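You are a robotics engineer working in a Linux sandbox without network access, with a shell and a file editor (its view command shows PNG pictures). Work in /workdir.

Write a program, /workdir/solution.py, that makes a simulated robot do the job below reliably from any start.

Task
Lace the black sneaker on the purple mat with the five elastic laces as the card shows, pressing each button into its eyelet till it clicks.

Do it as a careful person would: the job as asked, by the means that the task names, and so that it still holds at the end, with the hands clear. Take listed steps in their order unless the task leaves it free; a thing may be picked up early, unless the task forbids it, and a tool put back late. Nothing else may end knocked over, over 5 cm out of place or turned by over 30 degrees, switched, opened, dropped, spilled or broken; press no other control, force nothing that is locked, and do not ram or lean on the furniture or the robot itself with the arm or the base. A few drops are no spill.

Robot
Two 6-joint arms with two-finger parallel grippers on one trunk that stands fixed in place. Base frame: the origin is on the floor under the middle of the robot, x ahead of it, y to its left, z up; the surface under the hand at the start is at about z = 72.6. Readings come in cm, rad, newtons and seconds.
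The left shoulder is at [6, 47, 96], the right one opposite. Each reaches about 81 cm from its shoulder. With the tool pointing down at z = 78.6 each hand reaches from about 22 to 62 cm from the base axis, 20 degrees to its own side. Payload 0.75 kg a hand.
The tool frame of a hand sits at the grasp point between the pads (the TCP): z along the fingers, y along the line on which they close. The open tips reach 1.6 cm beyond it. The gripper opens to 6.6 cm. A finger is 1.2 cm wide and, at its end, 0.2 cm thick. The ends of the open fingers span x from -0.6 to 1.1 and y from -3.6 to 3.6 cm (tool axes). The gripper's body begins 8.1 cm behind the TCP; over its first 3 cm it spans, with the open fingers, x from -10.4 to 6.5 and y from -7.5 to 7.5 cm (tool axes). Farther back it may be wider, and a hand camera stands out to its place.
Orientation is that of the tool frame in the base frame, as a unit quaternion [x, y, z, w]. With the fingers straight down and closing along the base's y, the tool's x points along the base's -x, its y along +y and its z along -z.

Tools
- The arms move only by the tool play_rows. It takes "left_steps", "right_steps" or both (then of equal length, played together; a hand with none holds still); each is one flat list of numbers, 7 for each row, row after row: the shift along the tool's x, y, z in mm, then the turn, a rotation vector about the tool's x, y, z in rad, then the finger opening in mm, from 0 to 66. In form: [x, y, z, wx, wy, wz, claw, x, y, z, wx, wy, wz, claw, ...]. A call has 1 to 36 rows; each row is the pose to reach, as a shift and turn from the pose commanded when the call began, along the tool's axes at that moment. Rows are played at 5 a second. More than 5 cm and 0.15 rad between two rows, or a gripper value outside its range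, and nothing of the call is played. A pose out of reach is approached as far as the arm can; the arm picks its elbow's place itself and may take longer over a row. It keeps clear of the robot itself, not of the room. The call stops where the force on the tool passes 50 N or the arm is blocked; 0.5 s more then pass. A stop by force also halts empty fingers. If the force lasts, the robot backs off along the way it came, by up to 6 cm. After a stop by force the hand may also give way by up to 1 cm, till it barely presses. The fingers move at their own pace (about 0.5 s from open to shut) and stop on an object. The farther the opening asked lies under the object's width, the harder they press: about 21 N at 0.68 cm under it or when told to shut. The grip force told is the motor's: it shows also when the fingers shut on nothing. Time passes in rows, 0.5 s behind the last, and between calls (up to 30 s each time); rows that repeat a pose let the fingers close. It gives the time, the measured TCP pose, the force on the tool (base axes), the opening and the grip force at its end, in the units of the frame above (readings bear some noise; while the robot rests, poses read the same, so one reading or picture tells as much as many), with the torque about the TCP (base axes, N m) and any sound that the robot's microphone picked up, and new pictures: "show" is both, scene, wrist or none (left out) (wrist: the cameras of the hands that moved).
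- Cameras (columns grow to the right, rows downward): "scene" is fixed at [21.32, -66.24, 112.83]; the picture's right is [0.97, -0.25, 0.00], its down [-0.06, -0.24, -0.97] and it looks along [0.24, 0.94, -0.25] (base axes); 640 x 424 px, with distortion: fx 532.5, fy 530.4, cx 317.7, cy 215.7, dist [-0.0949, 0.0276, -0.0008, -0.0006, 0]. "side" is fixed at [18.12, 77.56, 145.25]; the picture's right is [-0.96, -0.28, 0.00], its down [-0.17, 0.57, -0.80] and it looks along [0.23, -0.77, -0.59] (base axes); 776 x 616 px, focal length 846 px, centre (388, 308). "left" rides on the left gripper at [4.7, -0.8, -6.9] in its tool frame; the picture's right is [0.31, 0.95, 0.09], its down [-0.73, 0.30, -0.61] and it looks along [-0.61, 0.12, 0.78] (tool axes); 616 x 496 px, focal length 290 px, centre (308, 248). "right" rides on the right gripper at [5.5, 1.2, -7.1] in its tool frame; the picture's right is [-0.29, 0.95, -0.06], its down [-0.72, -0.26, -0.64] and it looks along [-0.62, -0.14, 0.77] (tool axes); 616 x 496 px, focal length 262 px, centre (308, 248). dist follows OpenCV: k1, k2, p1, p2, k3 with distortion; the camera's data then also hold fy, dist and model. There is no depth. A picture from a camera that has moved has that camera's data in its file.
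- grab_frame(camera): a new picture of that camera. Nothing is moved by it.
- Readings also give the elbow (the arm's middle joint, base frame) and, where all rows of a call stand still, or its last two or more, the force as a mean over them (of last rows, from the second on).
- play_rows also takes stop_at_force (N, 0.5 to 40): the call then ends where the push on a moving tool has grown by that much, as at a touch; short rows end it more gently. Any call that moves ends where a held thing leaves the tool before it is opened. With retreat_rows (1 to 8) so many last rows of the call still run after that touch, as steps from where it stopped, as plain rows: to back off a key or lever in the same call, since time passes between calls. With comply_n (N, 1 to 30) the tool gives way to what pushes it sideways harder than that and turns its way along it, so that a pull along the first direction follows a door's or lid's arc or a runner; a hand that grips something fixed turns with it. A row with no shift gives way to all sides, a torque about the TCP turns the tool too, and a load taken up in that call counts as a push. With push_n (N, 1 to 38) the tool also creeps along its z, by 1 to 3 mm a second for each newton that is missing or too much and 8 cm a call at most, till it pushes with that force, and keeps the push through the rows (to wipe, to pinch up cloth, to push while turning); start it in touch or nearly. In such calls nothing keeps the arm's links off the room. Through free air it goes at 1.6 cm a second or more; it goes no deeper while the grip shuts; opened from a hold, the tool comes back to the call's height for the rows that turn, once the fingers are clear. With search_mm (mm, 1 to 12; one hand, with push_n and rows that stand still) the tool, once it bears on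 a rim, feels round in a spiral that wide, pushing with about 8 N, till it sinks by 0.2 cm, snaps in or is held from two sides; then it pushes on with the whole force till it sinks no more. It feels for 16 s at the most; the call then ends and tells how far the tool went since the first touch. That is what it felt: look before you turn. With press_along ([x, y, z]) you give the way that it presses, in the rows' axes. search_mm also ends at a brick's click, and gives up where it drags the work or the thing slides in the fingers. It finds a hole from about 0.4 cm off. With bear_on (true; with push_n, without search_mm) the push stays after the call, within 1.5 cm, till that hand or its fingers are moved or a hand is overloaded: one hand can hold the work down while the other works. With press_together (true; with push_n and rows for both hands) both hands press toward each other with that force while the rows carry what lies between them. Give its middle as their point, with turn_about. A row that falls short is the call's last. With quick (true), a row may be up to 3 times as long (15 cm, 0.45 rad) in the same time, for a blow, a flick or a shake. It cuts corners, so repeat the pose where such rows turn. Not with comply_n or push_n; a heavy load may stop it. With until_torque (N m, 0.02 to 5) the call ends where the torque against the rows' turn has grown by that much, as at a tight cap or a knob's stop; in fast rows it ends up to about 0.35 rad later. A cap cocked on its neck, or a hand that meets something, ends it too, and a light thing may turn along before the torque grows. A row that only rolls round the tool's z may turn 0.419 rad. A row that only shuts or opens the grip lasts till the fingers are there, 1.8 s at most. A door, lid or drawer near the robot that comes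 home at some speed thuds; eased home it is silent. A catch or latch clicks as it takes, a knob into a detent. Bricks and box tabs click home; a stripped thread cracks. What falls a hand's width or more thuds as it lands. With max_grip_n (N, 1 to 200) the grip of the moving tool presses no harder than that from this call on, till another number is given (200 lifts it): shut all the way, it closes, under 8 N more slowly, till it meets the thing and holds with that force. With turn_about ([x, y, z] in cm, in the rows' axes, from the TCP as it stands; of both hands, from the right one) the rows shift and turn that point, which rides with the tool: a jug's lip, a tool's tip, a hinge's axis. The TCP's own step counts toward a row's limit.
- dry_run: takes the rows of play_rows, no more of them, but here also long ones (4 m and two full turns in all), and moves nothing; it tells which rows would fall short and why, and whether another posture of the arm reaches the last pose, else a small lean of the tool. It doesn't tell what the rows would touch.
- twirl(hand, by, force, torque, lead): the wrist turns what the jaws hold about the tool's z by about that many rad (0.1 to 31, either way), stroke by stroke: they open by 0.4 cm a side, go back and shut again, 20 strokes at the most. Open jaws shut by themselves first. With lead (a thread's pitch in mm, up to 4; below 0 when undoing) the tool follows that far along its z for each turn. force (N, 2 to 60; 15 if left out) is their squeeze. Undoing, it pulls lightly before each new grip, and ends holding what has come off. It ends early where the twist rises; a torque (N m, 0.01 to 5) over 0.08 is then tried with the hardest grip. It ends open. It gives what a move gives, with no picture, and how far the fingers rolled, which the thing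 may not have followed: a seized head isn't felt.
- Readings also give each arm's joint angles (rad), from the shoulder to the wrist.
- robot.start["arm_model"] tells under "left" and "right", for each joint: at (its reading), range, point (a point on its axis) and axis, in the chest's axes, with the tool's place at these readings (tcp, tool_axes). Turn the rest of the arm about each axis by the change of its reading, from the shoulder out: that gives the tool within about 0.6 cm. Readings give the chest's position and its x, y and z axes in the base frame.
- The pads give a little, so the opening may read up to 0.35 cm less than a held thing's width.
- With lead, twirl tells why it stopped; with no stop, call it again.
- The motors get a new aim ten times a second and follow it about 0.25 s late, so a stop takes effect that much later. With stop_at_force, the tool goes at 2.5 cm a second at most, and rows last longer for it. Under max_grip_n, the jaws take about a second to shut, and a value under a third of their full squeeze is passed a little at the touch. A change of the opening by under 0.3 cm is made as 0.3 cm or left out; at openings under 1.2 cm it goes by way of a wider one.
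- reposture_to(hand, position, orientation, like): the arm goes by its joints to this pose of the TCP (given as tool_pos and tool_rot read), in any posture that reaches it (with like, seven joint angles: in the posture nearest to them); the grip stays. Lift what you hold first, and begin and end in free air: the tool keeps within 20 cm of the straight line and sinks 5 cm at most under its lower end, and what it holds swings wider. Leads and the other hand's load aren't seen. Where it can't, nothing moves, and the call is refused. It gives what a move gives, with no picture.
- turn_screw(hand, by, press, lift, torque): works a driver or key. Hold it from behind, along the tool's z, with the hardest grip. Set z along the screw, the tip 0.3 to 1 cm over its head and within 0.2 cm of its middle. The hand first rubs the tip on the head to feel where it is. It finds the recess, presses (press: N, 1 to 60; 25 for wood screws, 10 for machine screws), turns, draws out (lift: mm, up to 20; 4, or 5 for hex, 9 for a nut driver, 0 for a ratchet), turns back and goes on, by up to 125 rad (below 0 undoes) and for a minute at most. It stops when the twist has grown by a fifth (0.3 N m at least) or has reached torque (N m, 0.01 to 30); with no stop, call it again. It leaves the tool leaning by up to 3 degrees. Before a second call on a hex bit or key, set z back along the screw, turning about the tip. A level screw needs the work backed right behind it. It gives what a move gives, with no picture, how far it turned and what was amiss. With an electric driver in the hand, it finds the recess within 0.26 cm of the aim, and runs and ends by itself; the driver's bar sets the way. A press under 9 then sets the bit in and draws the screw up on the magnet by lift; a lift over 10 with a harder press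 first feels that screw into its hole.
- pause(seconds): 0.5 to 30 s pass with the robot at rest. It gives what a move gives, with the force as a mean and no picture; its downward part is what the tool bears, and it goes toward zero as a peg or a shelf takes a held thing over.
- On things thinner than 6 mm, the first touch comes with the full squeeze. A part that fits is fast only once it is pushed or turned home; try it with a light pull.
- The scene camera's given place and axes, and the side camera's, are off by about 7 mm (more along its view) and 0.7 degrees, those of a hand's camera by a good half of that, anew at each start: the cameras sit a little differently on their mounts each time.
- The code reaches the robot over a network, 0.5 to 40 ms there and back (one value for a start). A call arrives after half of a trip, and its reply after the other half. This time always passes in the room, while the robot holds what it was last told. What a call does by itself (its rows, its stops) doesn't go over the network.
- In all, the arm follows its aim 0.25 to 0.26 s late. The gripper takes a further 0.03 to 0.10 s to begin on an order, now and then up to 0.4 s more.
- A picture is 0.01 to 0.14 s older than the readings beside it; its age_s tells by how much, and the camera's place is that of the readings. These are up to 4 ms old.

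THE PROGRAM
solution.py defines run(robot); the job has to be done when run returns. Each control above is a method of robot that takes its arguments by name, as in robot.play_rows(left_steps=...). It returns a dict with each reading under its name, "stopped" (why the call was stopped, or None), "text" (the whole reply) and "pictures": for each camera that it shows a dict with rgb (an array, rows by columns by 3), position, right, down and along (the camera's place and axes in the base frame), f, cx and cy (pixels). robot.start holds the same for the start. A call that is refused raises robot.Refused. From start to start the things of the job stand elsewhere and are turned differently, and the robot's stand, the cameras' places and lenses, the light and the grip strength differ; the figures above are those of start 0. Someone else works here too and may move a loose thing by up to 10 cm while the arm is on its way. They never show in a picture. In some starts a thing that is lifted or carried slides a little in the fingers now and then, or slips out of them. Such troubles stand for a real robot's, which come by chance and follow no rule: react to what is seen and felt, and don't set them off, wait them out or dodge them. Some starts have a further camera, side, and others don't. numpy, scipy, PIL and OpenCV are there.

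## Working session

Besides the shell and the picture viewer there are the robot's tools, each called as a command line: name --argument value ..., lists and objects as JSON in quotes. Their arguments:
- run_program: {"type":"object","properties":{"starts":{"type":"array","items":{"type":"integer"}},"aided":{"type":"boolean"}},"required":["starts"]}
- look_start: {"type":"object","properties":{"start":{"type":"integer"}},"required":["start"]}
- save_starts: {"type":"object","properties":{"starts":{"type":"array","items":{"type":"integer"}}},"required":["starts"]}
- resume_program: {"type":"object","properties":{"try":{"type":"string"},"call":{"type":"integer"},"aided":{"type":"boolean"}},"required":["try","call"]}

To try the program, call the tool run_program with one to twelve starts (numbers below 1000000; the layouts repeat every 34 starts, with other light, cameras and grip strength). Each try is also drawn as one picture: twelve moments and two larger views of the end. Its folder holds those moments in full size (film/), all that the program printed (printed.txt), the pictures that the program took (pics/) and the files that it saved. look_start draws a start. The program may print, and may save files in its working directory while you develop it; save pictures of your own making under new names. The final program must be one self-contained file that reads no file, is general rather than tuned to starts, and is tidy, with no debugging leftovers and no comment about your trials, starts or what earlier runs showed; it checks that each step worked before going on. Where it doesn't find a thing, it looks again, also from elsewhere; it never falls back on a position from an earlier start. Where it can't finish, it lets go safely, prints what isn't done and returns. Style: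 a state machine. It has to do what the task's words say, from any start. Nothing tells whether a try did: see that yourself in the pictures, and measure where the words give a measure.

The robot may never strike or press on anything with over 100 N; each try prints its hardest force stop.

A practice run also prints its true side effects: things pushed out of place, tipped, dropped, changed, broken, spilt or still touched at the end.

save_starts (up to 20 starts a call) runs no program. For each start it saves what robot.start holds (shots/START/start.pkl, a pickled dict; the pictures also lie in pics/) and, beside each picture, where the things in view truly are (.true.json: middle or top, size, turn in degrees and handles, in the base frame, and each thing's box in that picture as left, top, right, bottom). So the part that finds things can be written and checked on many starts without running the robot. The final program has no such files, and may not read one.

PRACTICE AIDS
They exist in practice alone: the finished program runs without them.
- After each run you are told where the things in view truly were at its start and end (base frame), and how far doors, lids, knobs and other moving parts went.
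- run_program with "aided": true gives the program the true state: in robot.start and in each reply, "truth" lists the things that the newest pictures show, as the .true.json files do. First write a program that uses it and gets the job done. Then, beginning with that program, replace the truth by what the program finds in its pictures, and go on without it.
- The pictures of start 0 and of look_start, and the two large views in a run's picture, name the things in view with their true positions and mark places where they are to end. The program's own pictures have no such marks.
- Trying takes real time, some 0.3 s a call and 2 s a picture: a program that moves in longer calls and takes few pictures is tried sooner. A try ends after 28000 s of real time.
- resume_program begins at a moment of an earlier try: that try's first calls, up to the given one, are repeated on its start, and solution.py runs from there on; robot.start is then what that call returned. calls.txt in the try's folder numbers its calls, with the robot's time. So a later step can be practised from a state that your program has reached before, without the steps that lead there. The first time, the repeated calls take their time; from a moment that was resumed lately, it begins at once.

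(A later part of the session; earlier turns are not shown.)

```bash
cd /workdir && wc -l src/* && cat tools/final.sh tools/mk.sh tools/x0.py && cat src/60_job*
```

```text
   93 src/10_geometry.py
  329 src/20_arm.py
  237 src/30_vision.py
  289 src/40_find.py
  147 src/50_postures.py
  690 src/60_job.py
 1785 total
#!/bin/bash
# build the final program: the sources without the notes
cd /workdir; cat src/[1-9]*.py | grep -v -E '^\s*note\(' | python3 -c "import sys;print(sys.stdin.read().rstrip())" > solution.py; python3 -c "import ast;ast.parse(open('solution.py').read())"; grep -c note solution.py; wc solution.py
#!/bin/bash
# build an experiment: sources + debugging aids + the experiment file
cd /workdir; cat src/[1-9]*.py tools/dbg.py $1 > solution.py; python3 -c "import ast;ast.parse(open('solution.py').read())"
MOST_SETBACKS = 6
# ---------------------------------------------------------------- the job

# The card's pattern as (colour, left eyelet, right eyelet), from the heel down, so that the free eyelets stay in sight.
LACING = [('blue', 4, 8), ('blue', 3, 9), ('orange', 2, 6), ('orange', 1, 7), ('white', 0, 5)]

MEETING = np.array([39.0, 0.0, 113.0])
LEANS = (0.38, 0.5, 0.62)
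FORCES = range(2, 43, 4)
MOST_FORCE = 41
SKID = 0.5
WIDE = 6.6
MOST_SETBACKS = 20


class Job:
    """The state machine. Each state is a method that returns the next one."""

    def __init__(self, robot):
        self.rig = Rig(robot)
        self.left, self.right = self.rig.hands
        self.block, self.colours, self.taken = None, None, []
        self.laced = {}
        self.colour, self.eyelet, self.regrips = None, {}, 0
        self.hand, self.seat, self.rim = None, None, 0.0
        self.rise, self.top = None, None
        self.mismatch, self.catches = {}, 0
        self.helper, self.setbacks = None, 0

    def run(self):
        state = self.calibrate
        while state:
            note('STATE', state.__name__)
            try:
                state = state()
            except (Setback, self.rig.robot.Refused) as setback:
                print(f'{state.__name__}: {setback}')
                note('SETBACK', setback)
                self.setbacks += 1
                state = self.recover if self.setbacks < MOST_SETBACKS else self.give_up if self.setbacks < MOST_SETBACKS + 3 else None
        for colour, a, b in LACING:
            if a not in self.laced or b not in self.laced:
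                print(f'Not done: the {colour} lace from left eyelet {a + 1} to right eyelet {b - 4}, counted from the toe.')

    # -- states

    def calibrate(self):
        """Find how each camera sits on its hand, from the open fingers in front of light ground."""
        rig, left, right = self.rig, self.left, self.right
        views = {hand: [hand.view] for hand in rig.hands}
        rig.swing_both({left: lookout(left, [40, 20, 99]), right: lookout(right, [41, 16, 98])}, look=True)
        for hand in rig.hands:
            for place in ([36, 30, 98], [38, 48, 92], [42, 34, 88], None):
                views[hand].append(hand.view)
                hand.camera_fix, support = find_camera_fix(views[hand])
                note('camera', hand.name, carry(inverse(hand.camera_fix), NIP) - NIP, support)
                if support > 0.8 or place is None:
                    break
                rig.swing(hand, stance(hand, place, 0.5, 0.1), look=True)
        return self.survey

    def survey(self):
        """Find the shoe from above."""
        hand = self.right
        self.park(self.left)
        for place in ([41, 16, 98], [38, 6, 100], [38, 26, 100], [47, 12, 100]):
            self.rig.swing(hand, lookout(hand, place), look=True)
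            fit = find_shoe(hand.view, frame(None, [place[0] + 2, 10 - place[1], 78]), self.laced, 14, 0.7)
            note('shoe', fit.pose[:3, 3], fit.seen, fit.lead)
            if len(fit.seen) >= 6 and fit.lead > 0.8:
                self.left.shoe = hand.shoe = level(fit.pose)
                self.park(hand)
                return self.choose
        raise Setback('the shoe is not in sight')

    def choose(self):
        for colour, a, b in LACING:
            if a not in self.laced or b not in self.laced:
                self.colour, self.eyelet, self.regrips = colour, {self.left: a, self.right: b}, 0
                return self.locate_block if self.block is None else self.pick
        return self.inspect

    def locate_block(self):
        """Find the block from above, and which lace lies in which of its slots."""
        hand = self.left
        for place in ([40, 20, 99], [40, 10, 99], [40, 32, 99], [48, 20, 99]):
            self.rig.swing(hand, lookout(hand, place), look=True)
            middle = np.array([place[0] + 3, place[1] - 10, hand.shoe[2, 3] - 3.3])
            pose, score, colours = search_block(hand.view, middle, 22, self.slots(), np.arange(-1.5, 1.55, 0.1))
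            colours = self.colours or colours
            fit = fit_block([hand.view], pose, colours, self.taken, [1, 1, 1.5, 0.06, 0.06, 0.1])
            note('block', score, colours, fit.pose[:3, 3], fit.support)
            if len(fit.seen) >= 6 and sorted(colours) == sorted(colour for colour, _, _ in LACING):
                self.block, self.colours = level(fit.pose), colours
                return self.pick
        raise Setback('the laces are not in sight')

    def pick(self):
        """The left hand takes the lace by its left button and draws it off the block."""
        rig, hand = self.rig, self.left
        slot = next((k for k, c in enumerate(self.colours) if c == self.colour and k not in self.taken), None)
        if slot is None:
            return self.give_up
        button, grip = self.plan_pick(slot)

        def tool(height):
            return self.block @ lifted(button, height) @ inverse(grip)

        hand.opening = WIDE
        heads = [stand(k, colour, end)[:3, 3] for k, colour in enumerate(self.colours) for end in (1, -1)]
        shift = vantage({hand: tool(4)}, carry(self.block, heads))
        rig.swing(hand, posture_near(hand, shifted(tool(4), shift)), look=True)
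        self.find_block()
        if miss(hand, shifted(tool(4), shift)) > 3.5:
            return self.pick
        hand.opening = 2.6
        rig.swing(hand, posture_near(hand, tool(3), 0.05), look=True)
        self.track_block(slot, 0.5)
        floor = 0.0
        for height in (1.3, 0.4, 0, 0, 0):
            before = self.block
            rig.nudge(hand, tool(height + floor), look=True)
            self.track_block(slot, 0.25)
            dragged = height == 0 and np.linalg.norm((self.block - before) @ button[:, 3]) > 0.15
            floor = 0.18 if dragged else floor
            note('pick', height, carry(inverse(tool(0)) @ hand.pose, NIP) - NIP, floor)
            if miss(hand, tool(floor)) < 0.17:
                break
        if miss(hand, tool(floor)) > 0.4:
            raise Setback('the fingers do not get to the button')
        self.grasp(hand, self.block @ button)
        across, up = -2 * button[1, 3] * self.block[:3, 1], self.block[:3, 2]
        self.taken.append(slot)
        rig.go(hand, *[shifted(hand.pose, a * across + b * up) for a, b in ((0, 1.3), (0.3, 2.8), (0.8, 4.2), (0.8, 7))], pace=1.0)
        return self.offer

    def offer(self):
        """The hand that has the lace holds it up, so that its free button hangs in the other hand's reach."""
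        giver = self.holders(1)[0]
        place = carry(giver.pose, NIP)
        if place[2] < 95:
            self.rig.swing(giver, stance(giver, [min(place[0], 45), giver.side * place[1] + 3, 95], 1.0, 0.6))
        self.rig.swing(giver, stance(giver, MEETING + 0.92 * SPAN[self.colour] * UP, 1.1, 0.9, -UP))
        return self.catch

    def catch(self):
        """The free hand takes the hanging button from below; in doubt how far the arms' readings disagree, it first looks from afar."""
        rig, giver = self.rig, self.holders(1)[0]
        taker = rig.other(giver)
        grip = grip_frame(min(LEANS, key=lambda lean: self.lean_cost(taker, lean)))
        below = carry(giver.pose, NIP) - 0.92 * SPAN[self.colour] * UP
        doubt = 5.5 if taker not in self.mismatch else min(1.5 + self.catches, 5.5)
        afar = [([-1.5, 2.5 * np.sin(2 * self.catches), 7.5], doubt)] * (doubt > 1.5)
        button = frame(axes_along(UP, [0.17, taker.side, 0]), below + self.mismatch.get(taker, 0))
        self.catches += 1

        def tool(away):
            return button @ inverse(shifted(grip, away))

        taker.opening = WIDE
        for away, reach in [*afar, ([1.0, 0, 4.8], 1.5)]:
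            rig.swing(taker, posture_near(taker, tool(away), 0.1), look=True)
            button = self.sight_hanging(taker, button, reach)
        taker.opening = 2.4
        for distance in (2.0, 0.7, 0, 0, 0):
            rig.nudge(taker, tool(distance * np.array([0.3, 0, 0.95])), look=True)
            button = self.sight_hanging(taker, button, 0.6)
            if miss(taker, tool(0)) < 0.16:
                break
        self.grasp(taker, button)
        self.mismatch[taker], self.catches = button[:3, 3] - below, 0
        rig.swing_both({giver: stance(giver, [38, 1.3, 112], 1.1, 0.7), taker: stance(taker, [39, 1.7, 109.3], 2.0, 1.5)})
        rig.swing_both({hand: abreast(hand) for hand in rig.hands})
        return self.carry

    def regrip(self):
        """A hand whose button sits badly lets it hang from the other hand, to take it anew."""
        rig, hand = self.rig, min(self.holders(2), key=lambda hand: well_held(hand.held))
        self.regrips += 1
        rig.swing_both({hand: abreast(hand) for hand in rig.hands})
        hand.held = None
        rig.grip(hand, 2.4)
        self.withdraw(hand)
        return self.offer

    def carry(self):
        """Both hands look at the shoe, then bring the left button over its eyelet."""
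        rig, left, right = self.rig, *self.holders(2)
        retreats = [[-3, 0, 5], [-2, 6, 8], [-2, -6, 8], [4, 0, 8], [0, 0, 2], [0, 0, 12]]
        retreat = np.zeros(3)
        for _ in range(8):
            tools = self.plan_hover()
            shift = vantage(tools, carry(left.shoe, EYELETS))
            rig.swing_both({hand: posture_near(hand, shifted(tool, shift + retreat), 0.1) for hand, tool in tools.items()}, look=True)
            if all([self.identify_shoe(hand) for hand in rig.hands]):
                if max(miss(hand, shifted(tool, shift)) for hand, tool in self.plan_hover().items()) < 3.5:
                    break
                retreat = np.zeros(3)
            else:
                retreat = retreats[0]
                retreats = retreats[1:] + retreats[:1]
        else:
            raise Setback('the eyelets are not in sight')
        if self.wants_regrip():
            return self.regrip
        tools = {hand: inverse(hand.shoe) @ tool for hand, tool in self.plan_hover().items()}
        for part in (0.4, 0):
            rig.swing_both({hand: posture_near(hand, shifted(hand.shoe @ tool, part * shift), 0.05) for hand, tool in tools.items()}, look=True)
            for hand in rig.hands:
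                self.follow_shoe(hand)
        note('carry', shift, left.q, right.q, room_between(left.pose, right.pose))
        self.hand = left
        return self.regrip if self.wants_regrip(0.08) else self.press

    def turn_in(self):
        """The hand with the second button turns it over its eyelet, a little short of it, lest the band pull the shoe."""
        rig, hand = self.rig, self.holders(1)[0]
        self.hand, self.seat = hand, seat_for(hand, hand.held, self.eyelet[hand], self.laced, self.helper and at_shoe(self.helper))[1]
        band = (EYELETS[self.eyelet[rig.other(hand)]] - EYELETS[self.eyelet[hand]]) * [1, 1, 0]
        over = shifted(lifted(self.seat, 2.6), (0.3 if self.helper else 0.9) * unit(band))
        for part in (0.5, 1):
            path = swing_path(hand.chain, hand.q, posture_near(hand, hand.shoe @ over @ inverse(hand.held), 0.05))
            rig.move({hand: path[:1 + int(part * len(path))]}, look=True)
            self.follow_shoe(hand)
        return self.press

    def press(self):
        """Set the stud into the eyelet and push till it clicks; where it meets the rim, try beside."""
        rig, hand, planned = self.rig, self.hand, self.hand.held
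        misses, lead, halfway = [], np.zeros(2), 0
        rig.clicked, self.rim = False, 0.0
        for attempt in range(9):
            aim = likeliest_hole(misses)
            self.hover(aim + lead, 0.4 if attempt else 0)
            if abs(lean_of(hand.held) - lean_of(planned)) > 0.17 or jut(hand.held) < min(0, jut(planned) - 0.2):
                raise Setback('the button has shifted in the fingers')
            tip = self.push_home(aim, lead)
            deep = tip[2] > 0.3 and np.linalg.norm(tip[:2] - aim) < 0.27
            halfway += deep
            if not rig.clicked and not self.comes_free((1, 2.5) if deep and halfway > 1 else (1, 2.5, 4, 5)):
                self.push_home(self.stud_end()[:2], sure=True)
                if not rig.clicked:
                    return self.stamp
            if rig.clicked:
                note('CLICK', self.eyelet[hand], len(misses))
                return self.let_go
            if not deep:
                rim = np.clip(tip[2], -0.2, 0.2) * (abs(tip[2]) < 0.3)
                misses.append(tip[:2] - rim * self.slope(carry(hand.held, STUD_END)))
                lead = np.clip(lead + 0.5 * np.clip(aim - tip[:2], -0.25, 0.25), -0.25, 0.25)
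                self.rim += rim / (len(misses) + 1)
        raise Setback('the stud does not find its eyelet')

    def stamp(self):
        """A button that sticks half way in its eyelet is pressed home with the two fingertips on its top."""
        rig, hand = self.rig, self.hand
        if self.rise is None:
            self.rise = np.clip(STUD_LENGTH - self.stud_end()[2], 0.25, 0.45)
            self.release(hand)
        self.top = np.array([0, 0, -HEAD_HALF - self.rise])
        gap = self.at_seat(CORNER) - self.top
        for height, opening in ((1.1, hand.opening), (1.1, 0.35), (0.45, 0.35)):
            hand.opening = opening
            rig.nudge(hand, shifted(hand.pose, -self.axes() @ (gap + height * UP)), CORNER, rest=3, look=True)
            gap = self.sight_top(False)
            note('over', gap, self.top)
        gap, urge = self.close_in(CORNER, gap, self.sight_top, 0.5 * self.slope(CORNER)), np.zeros(2)
        for force in (2, 4, 8, 14, 20, 24, 28, 30, 32, 34, 36):
            urge = np.clip(-gap[:2] if force == 2 else 0.6 * urge - self.top[:2], -0.35, 0.35)
            axes = self.axes()
            rig.bear(hand, CORNER, axes @ np.r_[0.3 * urge, 0.1], force * self.way_of_push(axes[:, 2]), axes[:, :2] @ (0.7 * urge), 0.25 * (force > 20))
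            self.rise = np.clip(-HEAD_HALF - self.at_seat(CORNER)[2], 0.1, 0.55)
            if rig.clicked:
                note(f'stamp{force}', self.top + HEAD_HALF * UP, hand.force)
                note('CLICK', self.eyelet[hand], 'stamp')
                return self.let_go
            gap = self.sight_top()
            note(f'stamp{force}', self.top + HEAD_HALF * UP, hand.force, gap)
< truncated lines 293-409 >
...= []

    def release(self, hand):
        """Ease off the push without any pull at the button, and open."""
        self.rig.grip(hand, hand.opening, lean=0.7, rest=1)
        hand.held = None
        if hand.opening == 0:
            self.rig.grip(hand, 2.0, lean=0.5)

    def leave(self, hand):
        """Let go of a button in the shoe and get clear."""
        self.helper = None if hand is self.helper else self.helper
        self.release(hand)
        clear = shifted(hand.pose, -2.5 * (hand.shoe @ seat(self.eyelet[hand]))[:3, 2])
        self.rig.go(hand, clear, clear @ frame(None, [0, 0, -6]), pace=1.2)
        self.park(hand)

    def hover(self, aim, swivel):
        """Bring the stud close over a place of the eyelet's face, on the line of sight, where it meets that place at whatever distance."""
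        rig, hand = self.rig, self.hand
        slope, goal = self.slope(carry(hand.held, STUD_END)), np.r_[aim, 0]
        for side, depth in ((aim - 0.5 * slope, -0.85), (aim - 0.4 * slope, -0.4)):
            shift = self.axes() @ np.r_[side, depth - STUD_LENGTH]
            rig.nudge(hand, shifted(hand.shoe @ self.seat @ inverse(hand.held), shift), carry(hand.held, STUD_END), look=True)
            self.track_held(hand, swivel)
            tip = self.sight_stud(False)
        self.close_in(carry(hand.held, STUD_END), tip - goal, lambda: self.sight_stud() - goal, slope)

    def close_in(self, point, gap, sight, slope):
        """Bring a point of the tool just over its goal, at last by the wrist alone; sight() tells anew where it is from there."""
        rig, hand, axes, urge = self.rig, self.hand, self.axes(), 0
        for step in range(7):
            error = gap[2] * slope - gap[:2]
            if gap[2] < -0.3 - 0.04 * step:
                rig.nudge(hand, shifted(hand.pose, -axes @ (gap + 0.17 * np.r_[slope, 1])), point, look=True)
            elif gap[2] < 0.15 and np.linalg.norm(error) > 0.07 + 0.015 * step:
                urge = 0.6 * urge + error
                rig.move({hand: [hand.q + hand.wrist_step(axes[:, :2] @ urge, point, axes @ np.r_[slope, 1])]}, look=True, free=False)
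            else:
                break
            gap = sight()
            note('touch', gap[:2] - gap[2] * slope, gap)
            if np.linalg.norm(gap[:2]) > 1.3:
                raise Setback('the hand does not come over the eyelet')
        return gap

    def push_home(self, aim, lead=0, sure=False):
        """Push ever harder till the button clicks, slides in the fingers or, unless it is sure to be in the hole, does not sink.

        lead: how far beside the aim to steer at first. Gives where the stud's end has got.
        """
        rig, hand = self.rig, self.hand
        axes, axis = self.axes(), (hand.pose @ hand.held)[:3, 2]
        tip, held, slide = self.stud_end(), hand.held, 0.0
        tips, juts = [], [jut(held)]
        for force in FORCES:
            entering = force < 8 and tip[2] < 0.15
            aside = np.clip(aim + entering * lead - tip[:2], -0.15, 0.15) * [1, 1 if entering else 0.3]
            sway = 0.15 if entering else 0.2 if force > 24 else 0
            rig.bear(hand, carry(hand.held, STUD_END), 0.1 * axis, force * self.way_of_push(axis), axes[:, :2] @ aside, sway)
            tip, (fit, sight) = self.sight_stud(), fit_held([hand.view], self.colour, held, 0)
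            held = fit if sight > 0.3 else held
            juts.append(jut(held))
            slide = np.median(juts[:4]) - juts[-1]
            note(f'push{force}', tip, hand.force, jut(held), sight)
            tip[2] -= slide * (slide > 0.06)
            tips.append(tip)
            inside = sure or force > 6 and tip[2] > 0.35
            sinking = tip[2] - tips[0][2] > 0.22 > np.linalg.norm((tip - tips[0])[:2])
            leeway = 0.5 if sinking else 0.4 if inside else 0.3 if force < 6 else 0.22
            holes = [aim, aim + min(tips[0][2], 0) * self.slope(carry(held, STUD_END))]
            astray = np.linalg.norm(tip[:2] - holes, axis=1).min() > leeway or tip[2] > STUD_LENGTH + 0.4
            blocked = force >= 14 and not inside and tip[2] < 0.27 and tip[2] - tips[1][2] < 0.02 * len(tips)
            if rig.clicked or astray or blocked or slide > (0.16 if inside else 0.1) or np.linalg.norm(hand.force) > MOST_FORCE:
                break
        hand.held, hand.sightings = held if slide > 0.06 else hand.held, []
        return tip

    def comes_free(self, forces):
        """Lift gently: whether the stud leaves the shoe, as it does from the rim, or sticks in its eyelet."""
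        hand = self.hand
        depth = self.sight_stud(False)[2]
        for force in forces:
            self.rig.bear(hand, carry(hand.held, STUD_END), 0.25 * UP, force * UP)
            rise = depth - self.sight_stud(False)[2]
            note('lift', force, rise, hand.force)
            if rise > 0.35:
                self.track_held(hand)
                return True
        return False

    # -- plans

    def way_of_push(self, axis):
        """Along the axis where the shoe is held; else as near to it as leaves the shoe standing."""
        return axis if self.helper else heading(np.arctan2(axis[1], axis[0]), min(angle_between(axis, -UP), SKID))

    def wants_regrip(self, slack=0.0):
        return self.regrips < 3 and not all(well_held(hand.held, slack) for hand in self.rig.hands)

    def wants_help(self, hand):
        """Whether a push along the hand's eyelet would shove the shoe away, and the other hand has room to stay and hold it."""
        k = self.eyelet[hand]
        if hand.held is None or angle_between(EYELET_AXES[k], UP) < SKID:
            return False
        alone, beside = [seat_for(hand, hand.held, k, self.laced, partner)[0] for partner in (None, at_shoe(self.rig.other(hand)))]
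        note('help', alone, beside)
        return beside < alone + 1.5

    def lean_cost(self, hand, lean):
        """How ill a button that leans so in the fingers suits the hand's eyelet."""
        try:
            return seat_for(hand, grip_frame(lean), self.eyelet[hand], self.laced)[0] + ((lean - LEANS[0]) / 0.15) ** 2
        except Setback:
            return 100 - lean

    def plan_pick(self, slot):
        """The button's pose in the block's frame, turned as the hand best takes it, and its pose in the fingers."""
        hand, choices = self.left, []
        for lean in LEANS:
            grip, later = grip_frame(lean), self.lean_cost(hand, lean)
            for yaw in np.arange(0, 2 * np.pi, 0.2):
                button = stand(slot, self.colour, 1) @ frame(about_z(yaw))
                tool = self.block @ lifted(button, 1.0) @ inverse(grip)
                away = angle_between((self.block @ button)[:2, 0], (hand.chain.shoulder - tool[:3, 3])[:2])
                choices.append((later + away ** 2 + (self.block @ button)[0, 0], tool, (button, grip)))
        return best_posture(hand, choices)[2]

    def plan_hover(self):
        """The tool poses with the left button over its eyelet and the right one waiting beside."""
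        left, right = self.rig.hands
        self.seat = seat_for(left, left.held, self.eyelet[left], self.laced)[1]
        wait = waiting_pose(right, self.eyelet[right], self.colour, self.seat @ inverse(left.held), self.seat)
        return {left: left.shoe @ lifted(self.seat, 2.2) @ inverse(left.held), right: right.shoe @ wait}

    # -- looks

    def slots(self):
        if self.colours is None:
            return [list(SPAN)] * len(SLOTS)
        return [[None if k in self.taken else colour] for k, colour in enumerate(self.colours)]

    def find_block(self):
        view = self.left.view
        guesses = [search_block(view, self.block[:3, 3] + height * UP, 6, self.slots(), [azimuth_of(self.block) + turn])[0]
                   for height in (-1.2, 0, 1.2) for turn in np.linspace(-0.16, 0.16, 5)]
        fits = [fit_block([view], guess, self.colours, self.taken, [1, 1, 1.5, 0.06, 0.06, 0.1]) for guess in (*guesses, self.block)]
        fit = max(fits, key=lambda f: f.support.sum())
        note('find block', fit.pose[:3, 3] - self.block[:3, 3], np.degrees(spin_of(fit.pose[:3, :3])), fit.support)
        if len(fit.seen) < 4:
            raise Setback('the block is not where it was')
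        self.block = fit.pose

    def track_block(self, slot, loose):
        fit = fit_block([self.left.view], self.block, self.colours, self.taken, [loose + 0.05] * 3 + [0.015, 0.015, 0.02])
        note('  block', fit.pose[:3, 3] - self.block[:3, 3], fit.support)
        if (slot, 1) not in fit.seen and len(fit.seen) < 2:
            raise Setback('the button is not where it was')
        self.block = fit.pose

    def sight_hanging(self, hand, button, reach):
        fit = fit_hanging(hand.view, self.colour, button, reach)
        note('hang', fit.pose[:3, 3] - button[:3, 3], carry(inverse(hand.pose), fit.pose[:3, 3]), fit.support)
        if fit.support.max() < (0.6 if reach > 1 else 0.5):
            raise Setback('the hanging button is not in sight')
        return frame(button[:3, :3], fit.pose[:3, 3])

    def screened(self, hand):
        """The hand's picture, told what hides the shoe in it: its own button and the other hand."""
        other = self.rig.other(hand)
        middles = carry(inverse(at_shoe(hand)) @ at_shoe(other), BALLS[:, :3])
        hand.view.screens = list(zip(middles, 0.8 * BALLS[:, 3]))
        if hand.held is not None:
            hand.view.screens += [(carry(hand.held, [0, 0, z]), radius) for z, radius in ((0, 0.82), (1.1, 0.27))]
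        if self.rise is not None:
            standing = hand.shoe @ lifted(seat(self.eyelet[self.hand]), self.rise - 0.2)
            hand.view.screens.append(((inverse(hand.pose) @ standing)[:3, 3], 1.05))
        return hand.view

    def identify_shoe(self, hand):
        """Whether the hand's picture shows beyond doubt which eyelet is which."""
        self.track_held(hand)
        for reach, turn in ((4, 0.2), (13, 0.6)):
            fit = find_shoe(self.screened(hand), level(hand.shoe), self.laced, reach, turn)
            note('identify', hand.name, reach, offset(hand.shoe, fit.pose), fit.seen, fit.missed, fit.score, fit.lead)
            if len(fit.seen) >= 4 and fit.score > 1.2 and fit.lead > 0.9:
                other = self.rig.other(hand)
                hand.shoe = fit.pose
                if shoe_gap(hand.shoe, other.shoe) > 4:
                    other.shoe = hand.shoe
                return True
        return False

    def follow_shoe(self, hand):
        """Find the shoe again after a move of some centimetres."""
        self.track_held(hand)
        fit = find_shoe(self.screened(hand), hand.shoe, self.laced, 1.4, 0)
        note('follow', hand.name, offset(hand.shoe @ seat(self.eyelet[hand]), fit.pose @ seat(self.eyelet[hand])), fit.seen, fit.missed, fit.score, fit.lead)
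        if not fit.seen or len(fit.missed) > len(fit.seen):
            raise Setback('the shoe is not where it was')
        hand.shoe = fit.pose

    def track_shoe(self, sliding):
        """Follow the shoe through a short move of the pressing hand. sliding: the shoe keeps its height."""
        hand, k = self.hand, self.eyelet[self.hand]
        sigma = [0.2, 0.2, 0.005, 0.001, 0.001, 0.015] if sliding else [0.2] * 3 + [0.015] * 3
        fit = fit_shoe([self.screened(hand)], hand.shoe, self.laced, sigma, 0.2)
        if len(fit.missed) > len(fit.seen):
            fit = find_shoe(hand.view, hand.shoe, self.laced, 1.4, 0)
        note('  shoe', hand.name, offset(hand.shoe @ seat(k), fit.pose @ seat(k)), fit.seen, fit.missed)
        if fit.seen:
            hand.shoe = fit.pose
        elif k in fit.missed and not self.rig.clicked:
            raise Setback('the eyelet is not where it was')

    def sight_stud(self, sliding=True):
        if not self.hand.holds() and not self.rig.clicked:
            raise Setback('the button has left the fingers')
        self.track_shoe(sliding)
        return self.stud_end()

    def sight_top(self, sliding=True):
        """Find the top of a button that sticks in its eyelet; gives where the fingertips are from there."""
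        hand, k = self.hand, self.eyelet[self.hand]
        self.track_shoe(sliding)
        button, sight = fit_standing(hand.view.bare(), self.colour, hand.shoe @ lifted(seat(k), self.rise), 0.05 if sliding else 0.15)
        note('  standing', sight)
        if sight > 0.4:
            button = inverse(hand.shoe @ seat(k)) @ button
            self.top, self.rise = carry(button, [0, 0, -HEAD_HALF]), np.clip(-button[2, 3], 0.1, 0.55)
        gap = self.at_seat(CORNER) - self.top
        if gap[2] < -0.8 and (sight < 0.4 or np.linalg.norm(self.top[:2]) > 0.7):
            self.rise = None
            raise Setback('the button has come out of its eyelet')
        return gap

    def axes(self):
        """The axes of the seat at which the pressing hand works."""
        return (self.hand.shoe @ seat(self.eyelet[self.hand]))[:3, :3]

    def at_seat(self, point):
        """Where a point of the pressing tool is in the frame of its seat."""
        return carry(inverse(seat(self.eyelet[self.hand])) @ at_shoe(self.hand), point)

    def slope(self, point):
        """How far the line of sight to a point of the pressing tool runs across the eyelet for each cm of depth."""
        eye = self.at_seat(self.hand.view.in_hand().eye) - self.at_seat(point)
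        return 0.85 * eye[:2] / eye[2]

    def stud_end(self):
        """Where the stud's end is: beside the middle of its eyelet, and how deep under the rim."""
        point = carry(self.hand.held, STUD_END)
        return self.at_seat(point) - [0, 0, HEAD_HALF] - self.rim * np.r_[self.slope(point), 1]

    def track_held(self, hand, swivel=0.4):
        """Follow the button in the fingers by its last pictures."""
        hand.sightings = hand.sightings[-2:] + [hand.view]
        held, sight = fit_held(hand.sightings, self.colour, hand.held, swivel * (len(hand.sightings) > 1))
        note('  held', hand.name, hand.gap, held[:3, 3], np.degrees(spin_of(held[:3, :3]))[1], carry(held, STUD_END), sight)
        if sight > 0.25:
            hand.held = held


def lookout(hand, place):
    """A posture from which the hand's camera looks down and inward."""
    return stance(hand, place, 1.57, 0.15, [0, 1, 0])


def abreast(hand):
    """The posture in which both hands hold a lace between them."""
    return stance(hand, [37, 2.2, 103], 1.35, 0.7)


def at_shoe(hand):
    """The hand's tool pose in the shoe's frame."""
    return inverse(hand.shoe) @ hand.pose


def miss(hand, tool):
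    return np.linalg.norm(carry(tool, NIP) - carry(hand.pose, NIP))


def azimuth_of(pose):
    return np.arctan2(pose[1, 0], pose[0, 0])


def level(pose):
    return frame(about_z(azimuth_of(pose)), pose[:3, 3])


def squared(held):
    """The pose that a button takes when the pads shut on it."""
    return frame(about_y(lean_of(held)), held[:3, 3] * [1, 0, 1])


def run(robot):
    Job(robot).run()
```

```bash
cd /workdir && sed -n 255,415p src/60_job.py
```

```text
        rig, hand = self.rig, self.hand
        if self.rise is None:
            self.rise = np.clip(STUD_LENGTH - self.stud_end()[2], 0.25, 0.45)
            self.release(hand)
        self.top = np.array([0, 0, -HEAD_HALF - self.rise])
        gap = self.at_seat(CORNER) - self.top
        for height, opening in ((1.1, hand.opening), (1.1, 0.35), (0.45, 0.35)):
            hand.opening = opening
            rig.nudge(hand, shifted(hand.pose, -self.axes() @ (gap + height * UP)), CORNER, rest=3, look=True)
            gap = self.sight_top(False)
            note('over', gap, self.top)
        gap, urge = self.close_in(CORNER, gap, self.sight_top, 0.5 * self.slope(CORNER)), np.zeros(2)
        for force in (2, 4, 8, 14, 20, 24, 28, 30, 32, 34, 36):
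            urge = np.clip(-gap[:2] if force == 2 else 0.6 * urge - self.top[:2], -0.35, 0.35)
            axes = self.axes()
            rig.bear(hand, CORNER, axes @ np.r_[0.3 * urge, 0.1], force * self.way_of_push(axes[:, 2]), axes[:, :2] @ (0.7 * urge), 0.25 * (force > 20))
            self.rise = np.clip(-HEAD_HALF - self.at_seat(CORNER)[2], 0.1, 0.55)
            if rig.clicked:
                note(f'stamp{force}', self.top + HEAD_HALF * UP, hand.force)
                note('CLICK', self.eyelet[hand], 'stamp')
                return self.let_go
            gap = self.sight_top()
            note(f'stamp{force}', self.top + HEAD_HALF * UP, hand.force, gap)
            toppling = force > 4 and np.linalg.norm(self.top[:2]) > 0.42
            if toppling or np.linalg.norm(gap) > 0.45 or np.linalg.norm(hand.force) > MOST_FORCE - 2:
                break
        self.release(hand)
        raise Setback('the button does not click')

    def let_go(self):
        """Leave the button that has clicked, unless the shoe has to be held by it."""
        hand, other = self.hand, self.rig.other(self.hand)
        self.laced[self.eyelet[hand]], self.rise = self.colour, None
        if hand.held is not None and self.wants_help(other):
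            return self.steady
        self.leave(hand)
        if self.helper:
            self.leave(self.helper)
        return self.choose if other.held is None else self.turn_in

    def steady(self):
        """The hand holds the shoe down by the button that it has put in."""
        hand = self.helper = self.hand
        axis, hand.held = self.axes()[:, 2], None
        self.rig.bear(hand, NIP, 0.02 * axis, 8 * axis)
        note('steady', hand.force)
        return self.turn_in

    def inspect(self):
        """Look whether all buttons sit in the shoe."""
        hand, seen = self.right, set()
        middle = carry(hand.shoe, EYELETS.mean(axis=0))
        for shift in ([-3, 0, 10], [-3, -6, 8], [-3, 6, 8], [0, -3, 9]):
            hand.opening = WIDE
            self.rig.swing(hand, posture_near(hand, pointing(middle + shift, 0, 0.1, [-1, 0, 0])), look=True)
            shoe = find_shoe(hand.view, hand.shoe, self.laced, 4, 0.2).pose
            for k, colour in self.laced.items():
                button, sight = fit_standing(hand.view, colour, shoe @ seat(k))
                if sight > 0.6 and np.linalg.norm(offset(button, shoe @ seat(k))[:3]) < 0.2:
                    seen.add(k)
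            note('inspect', seen)
            if seen >= set(self.laced):
                break
        unseen = sorted(set(self.laced) - seen)
        print('All ten buttons have clicked' + (f'; those in eyelets {unseen} could not be made out.' if unseen else ' and are seen in their eyelets.'))
        return self.finish

    def finish(self):
        for hand in self.rig.hands:
            self.park(hand)

    def recover(self):
        """Get clear, and go on from what the hands hold."""
        rig = self.rig
        if self.rise is not None:
            return self.let_go if rig.clicked else self.stamp
        if self.helper and not (rig.other(self.helper).holds() and self.eyelet[rig.other(self.helper)] not in self.laced):
            self.leave(self.helper)
        for hand in rig.hands:
            if hand is not self.helper and (hand.held is None or not hand.holds() or self.eyelet[hand] in self.laced):
                hand.held = None
                rig.grip(hand, max(hand.opening, 2.0))
                self.withdraw(hand)
        holders = [hand for hand in rig.hands if hand.held is not None]
        seated = [k for k in self.eyelet.values() if k in self.laced]
        for hand in holders:
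            rig.go(hand, shifted(hand.pose, UP))
        if self.left.shoe is None:
            return self.survey
        if len(holders) == 2:
            return self.carry
        if holders:
            return self.turn_in if seated else self.offer
        if len(self.laced) == 2 * len(self.taken):
            self.block = None
            return self.choose
        return self.give_up

    def give_up(self):
        """Lay down a lace that is still free, beside the shoe, and let go."""
        rig = self.rig
        fast = self.rise is not None or set(self.eyelet.values()) & set(self.laced)
        for hand in sorted(rig.hands, key=Hand.holds):
            if hand.holds() and not fast and not rig.other(hand).holds():
                for ahead, height in ((0, 12), (0, 1), (-4, -3.5)):
                    place = carry(level(hand.shoe), [ahead, 7.5 * hand.side, height])
                    rig.swing(hand, stance(hand, place * [1, hand.side, 1], 1.3, 0.6))
            hand.held = None
            rig.grip(hand, max(hand.opening, 2.0))
            self.withdraw(hand)

    # -- moves

    def park(self, hand):
        hand.opening, rest = WIDE, stance(hand, [35, 24, 100], 0.8, 0.4)
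        if hand.q[4] < 0.1:
            self.rig.reposture(hand, rest)
        self.rig.swing(hand, rest)

    def withdraw(self, hand):
        back = hand.pose @ frame(None, [0, 0, -5])
        self.rig.go(hand, back, shifted(back, max(0, 90 - back[2, 3]) * UP))
        self.park(hand)

    def holders(self, count):
        """The hands that have a button, which must be so many."""
        hands = [hand for hand in self.rig.hands if hand.held is not None and hand.holds()]
        if len(hands) != count:
            raise Setback('a button has left the fingers')
        return hands

    def grasp(self, hand, button):
        """Shut the fingers on the button at this pose."""
        self.rig.grip(hand, 0.0, look=True)
        if not hand.holds():
            raise Setback('the fingers have missed the button')
        hand.held, hand.sightings = squared(inverse(hand.pose) @ button), []
        note('grasped', hand.name, hand.gap, hand.held[:3, 3], np.degrees(spin_of(hand.held[:3, :3])))
        self.track_held(hand)
        hand.sightings = []

    def release(self, hand):
        """Ease off the push without any pull at the button, and open."""
        self.rig.grip(hand, hand.opening, lean=0.7, rest=1)
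        hand.held = None
        if hand.opening == 0:
            self.rig.grip(hand, 2.0, lean=0.5)

    def leave(self, hand):
        """Let go of a button in the shoe and get clear."""
        self.helper = None if hand is self.helper else self.helper
        self.release(hand)
        clear = shifted(hand.pose, -2.5 * (hand.shoe @ seat(self.eyelet[hand]))[:3, 2])
        self.rig.go(hand, clear, clear @ frame(None, [0, 0, -6]), pace=1.2)
        self.park(hand)

    def hover(self, aim, swivel):
        """Bring the stud close over a place of the eyelet's face, on the line of sight, where it meets that place at whatever distance."""
        rig, hand = self.rig, self.hand
        slope, goal = self.slope(carry(hand.held, STUD_END)), np.r_[aim, 0]
        for side, depth in ((aim - 0.5 * slope, -0.85), (aim - 0.4 * slope, -0.4)):
```

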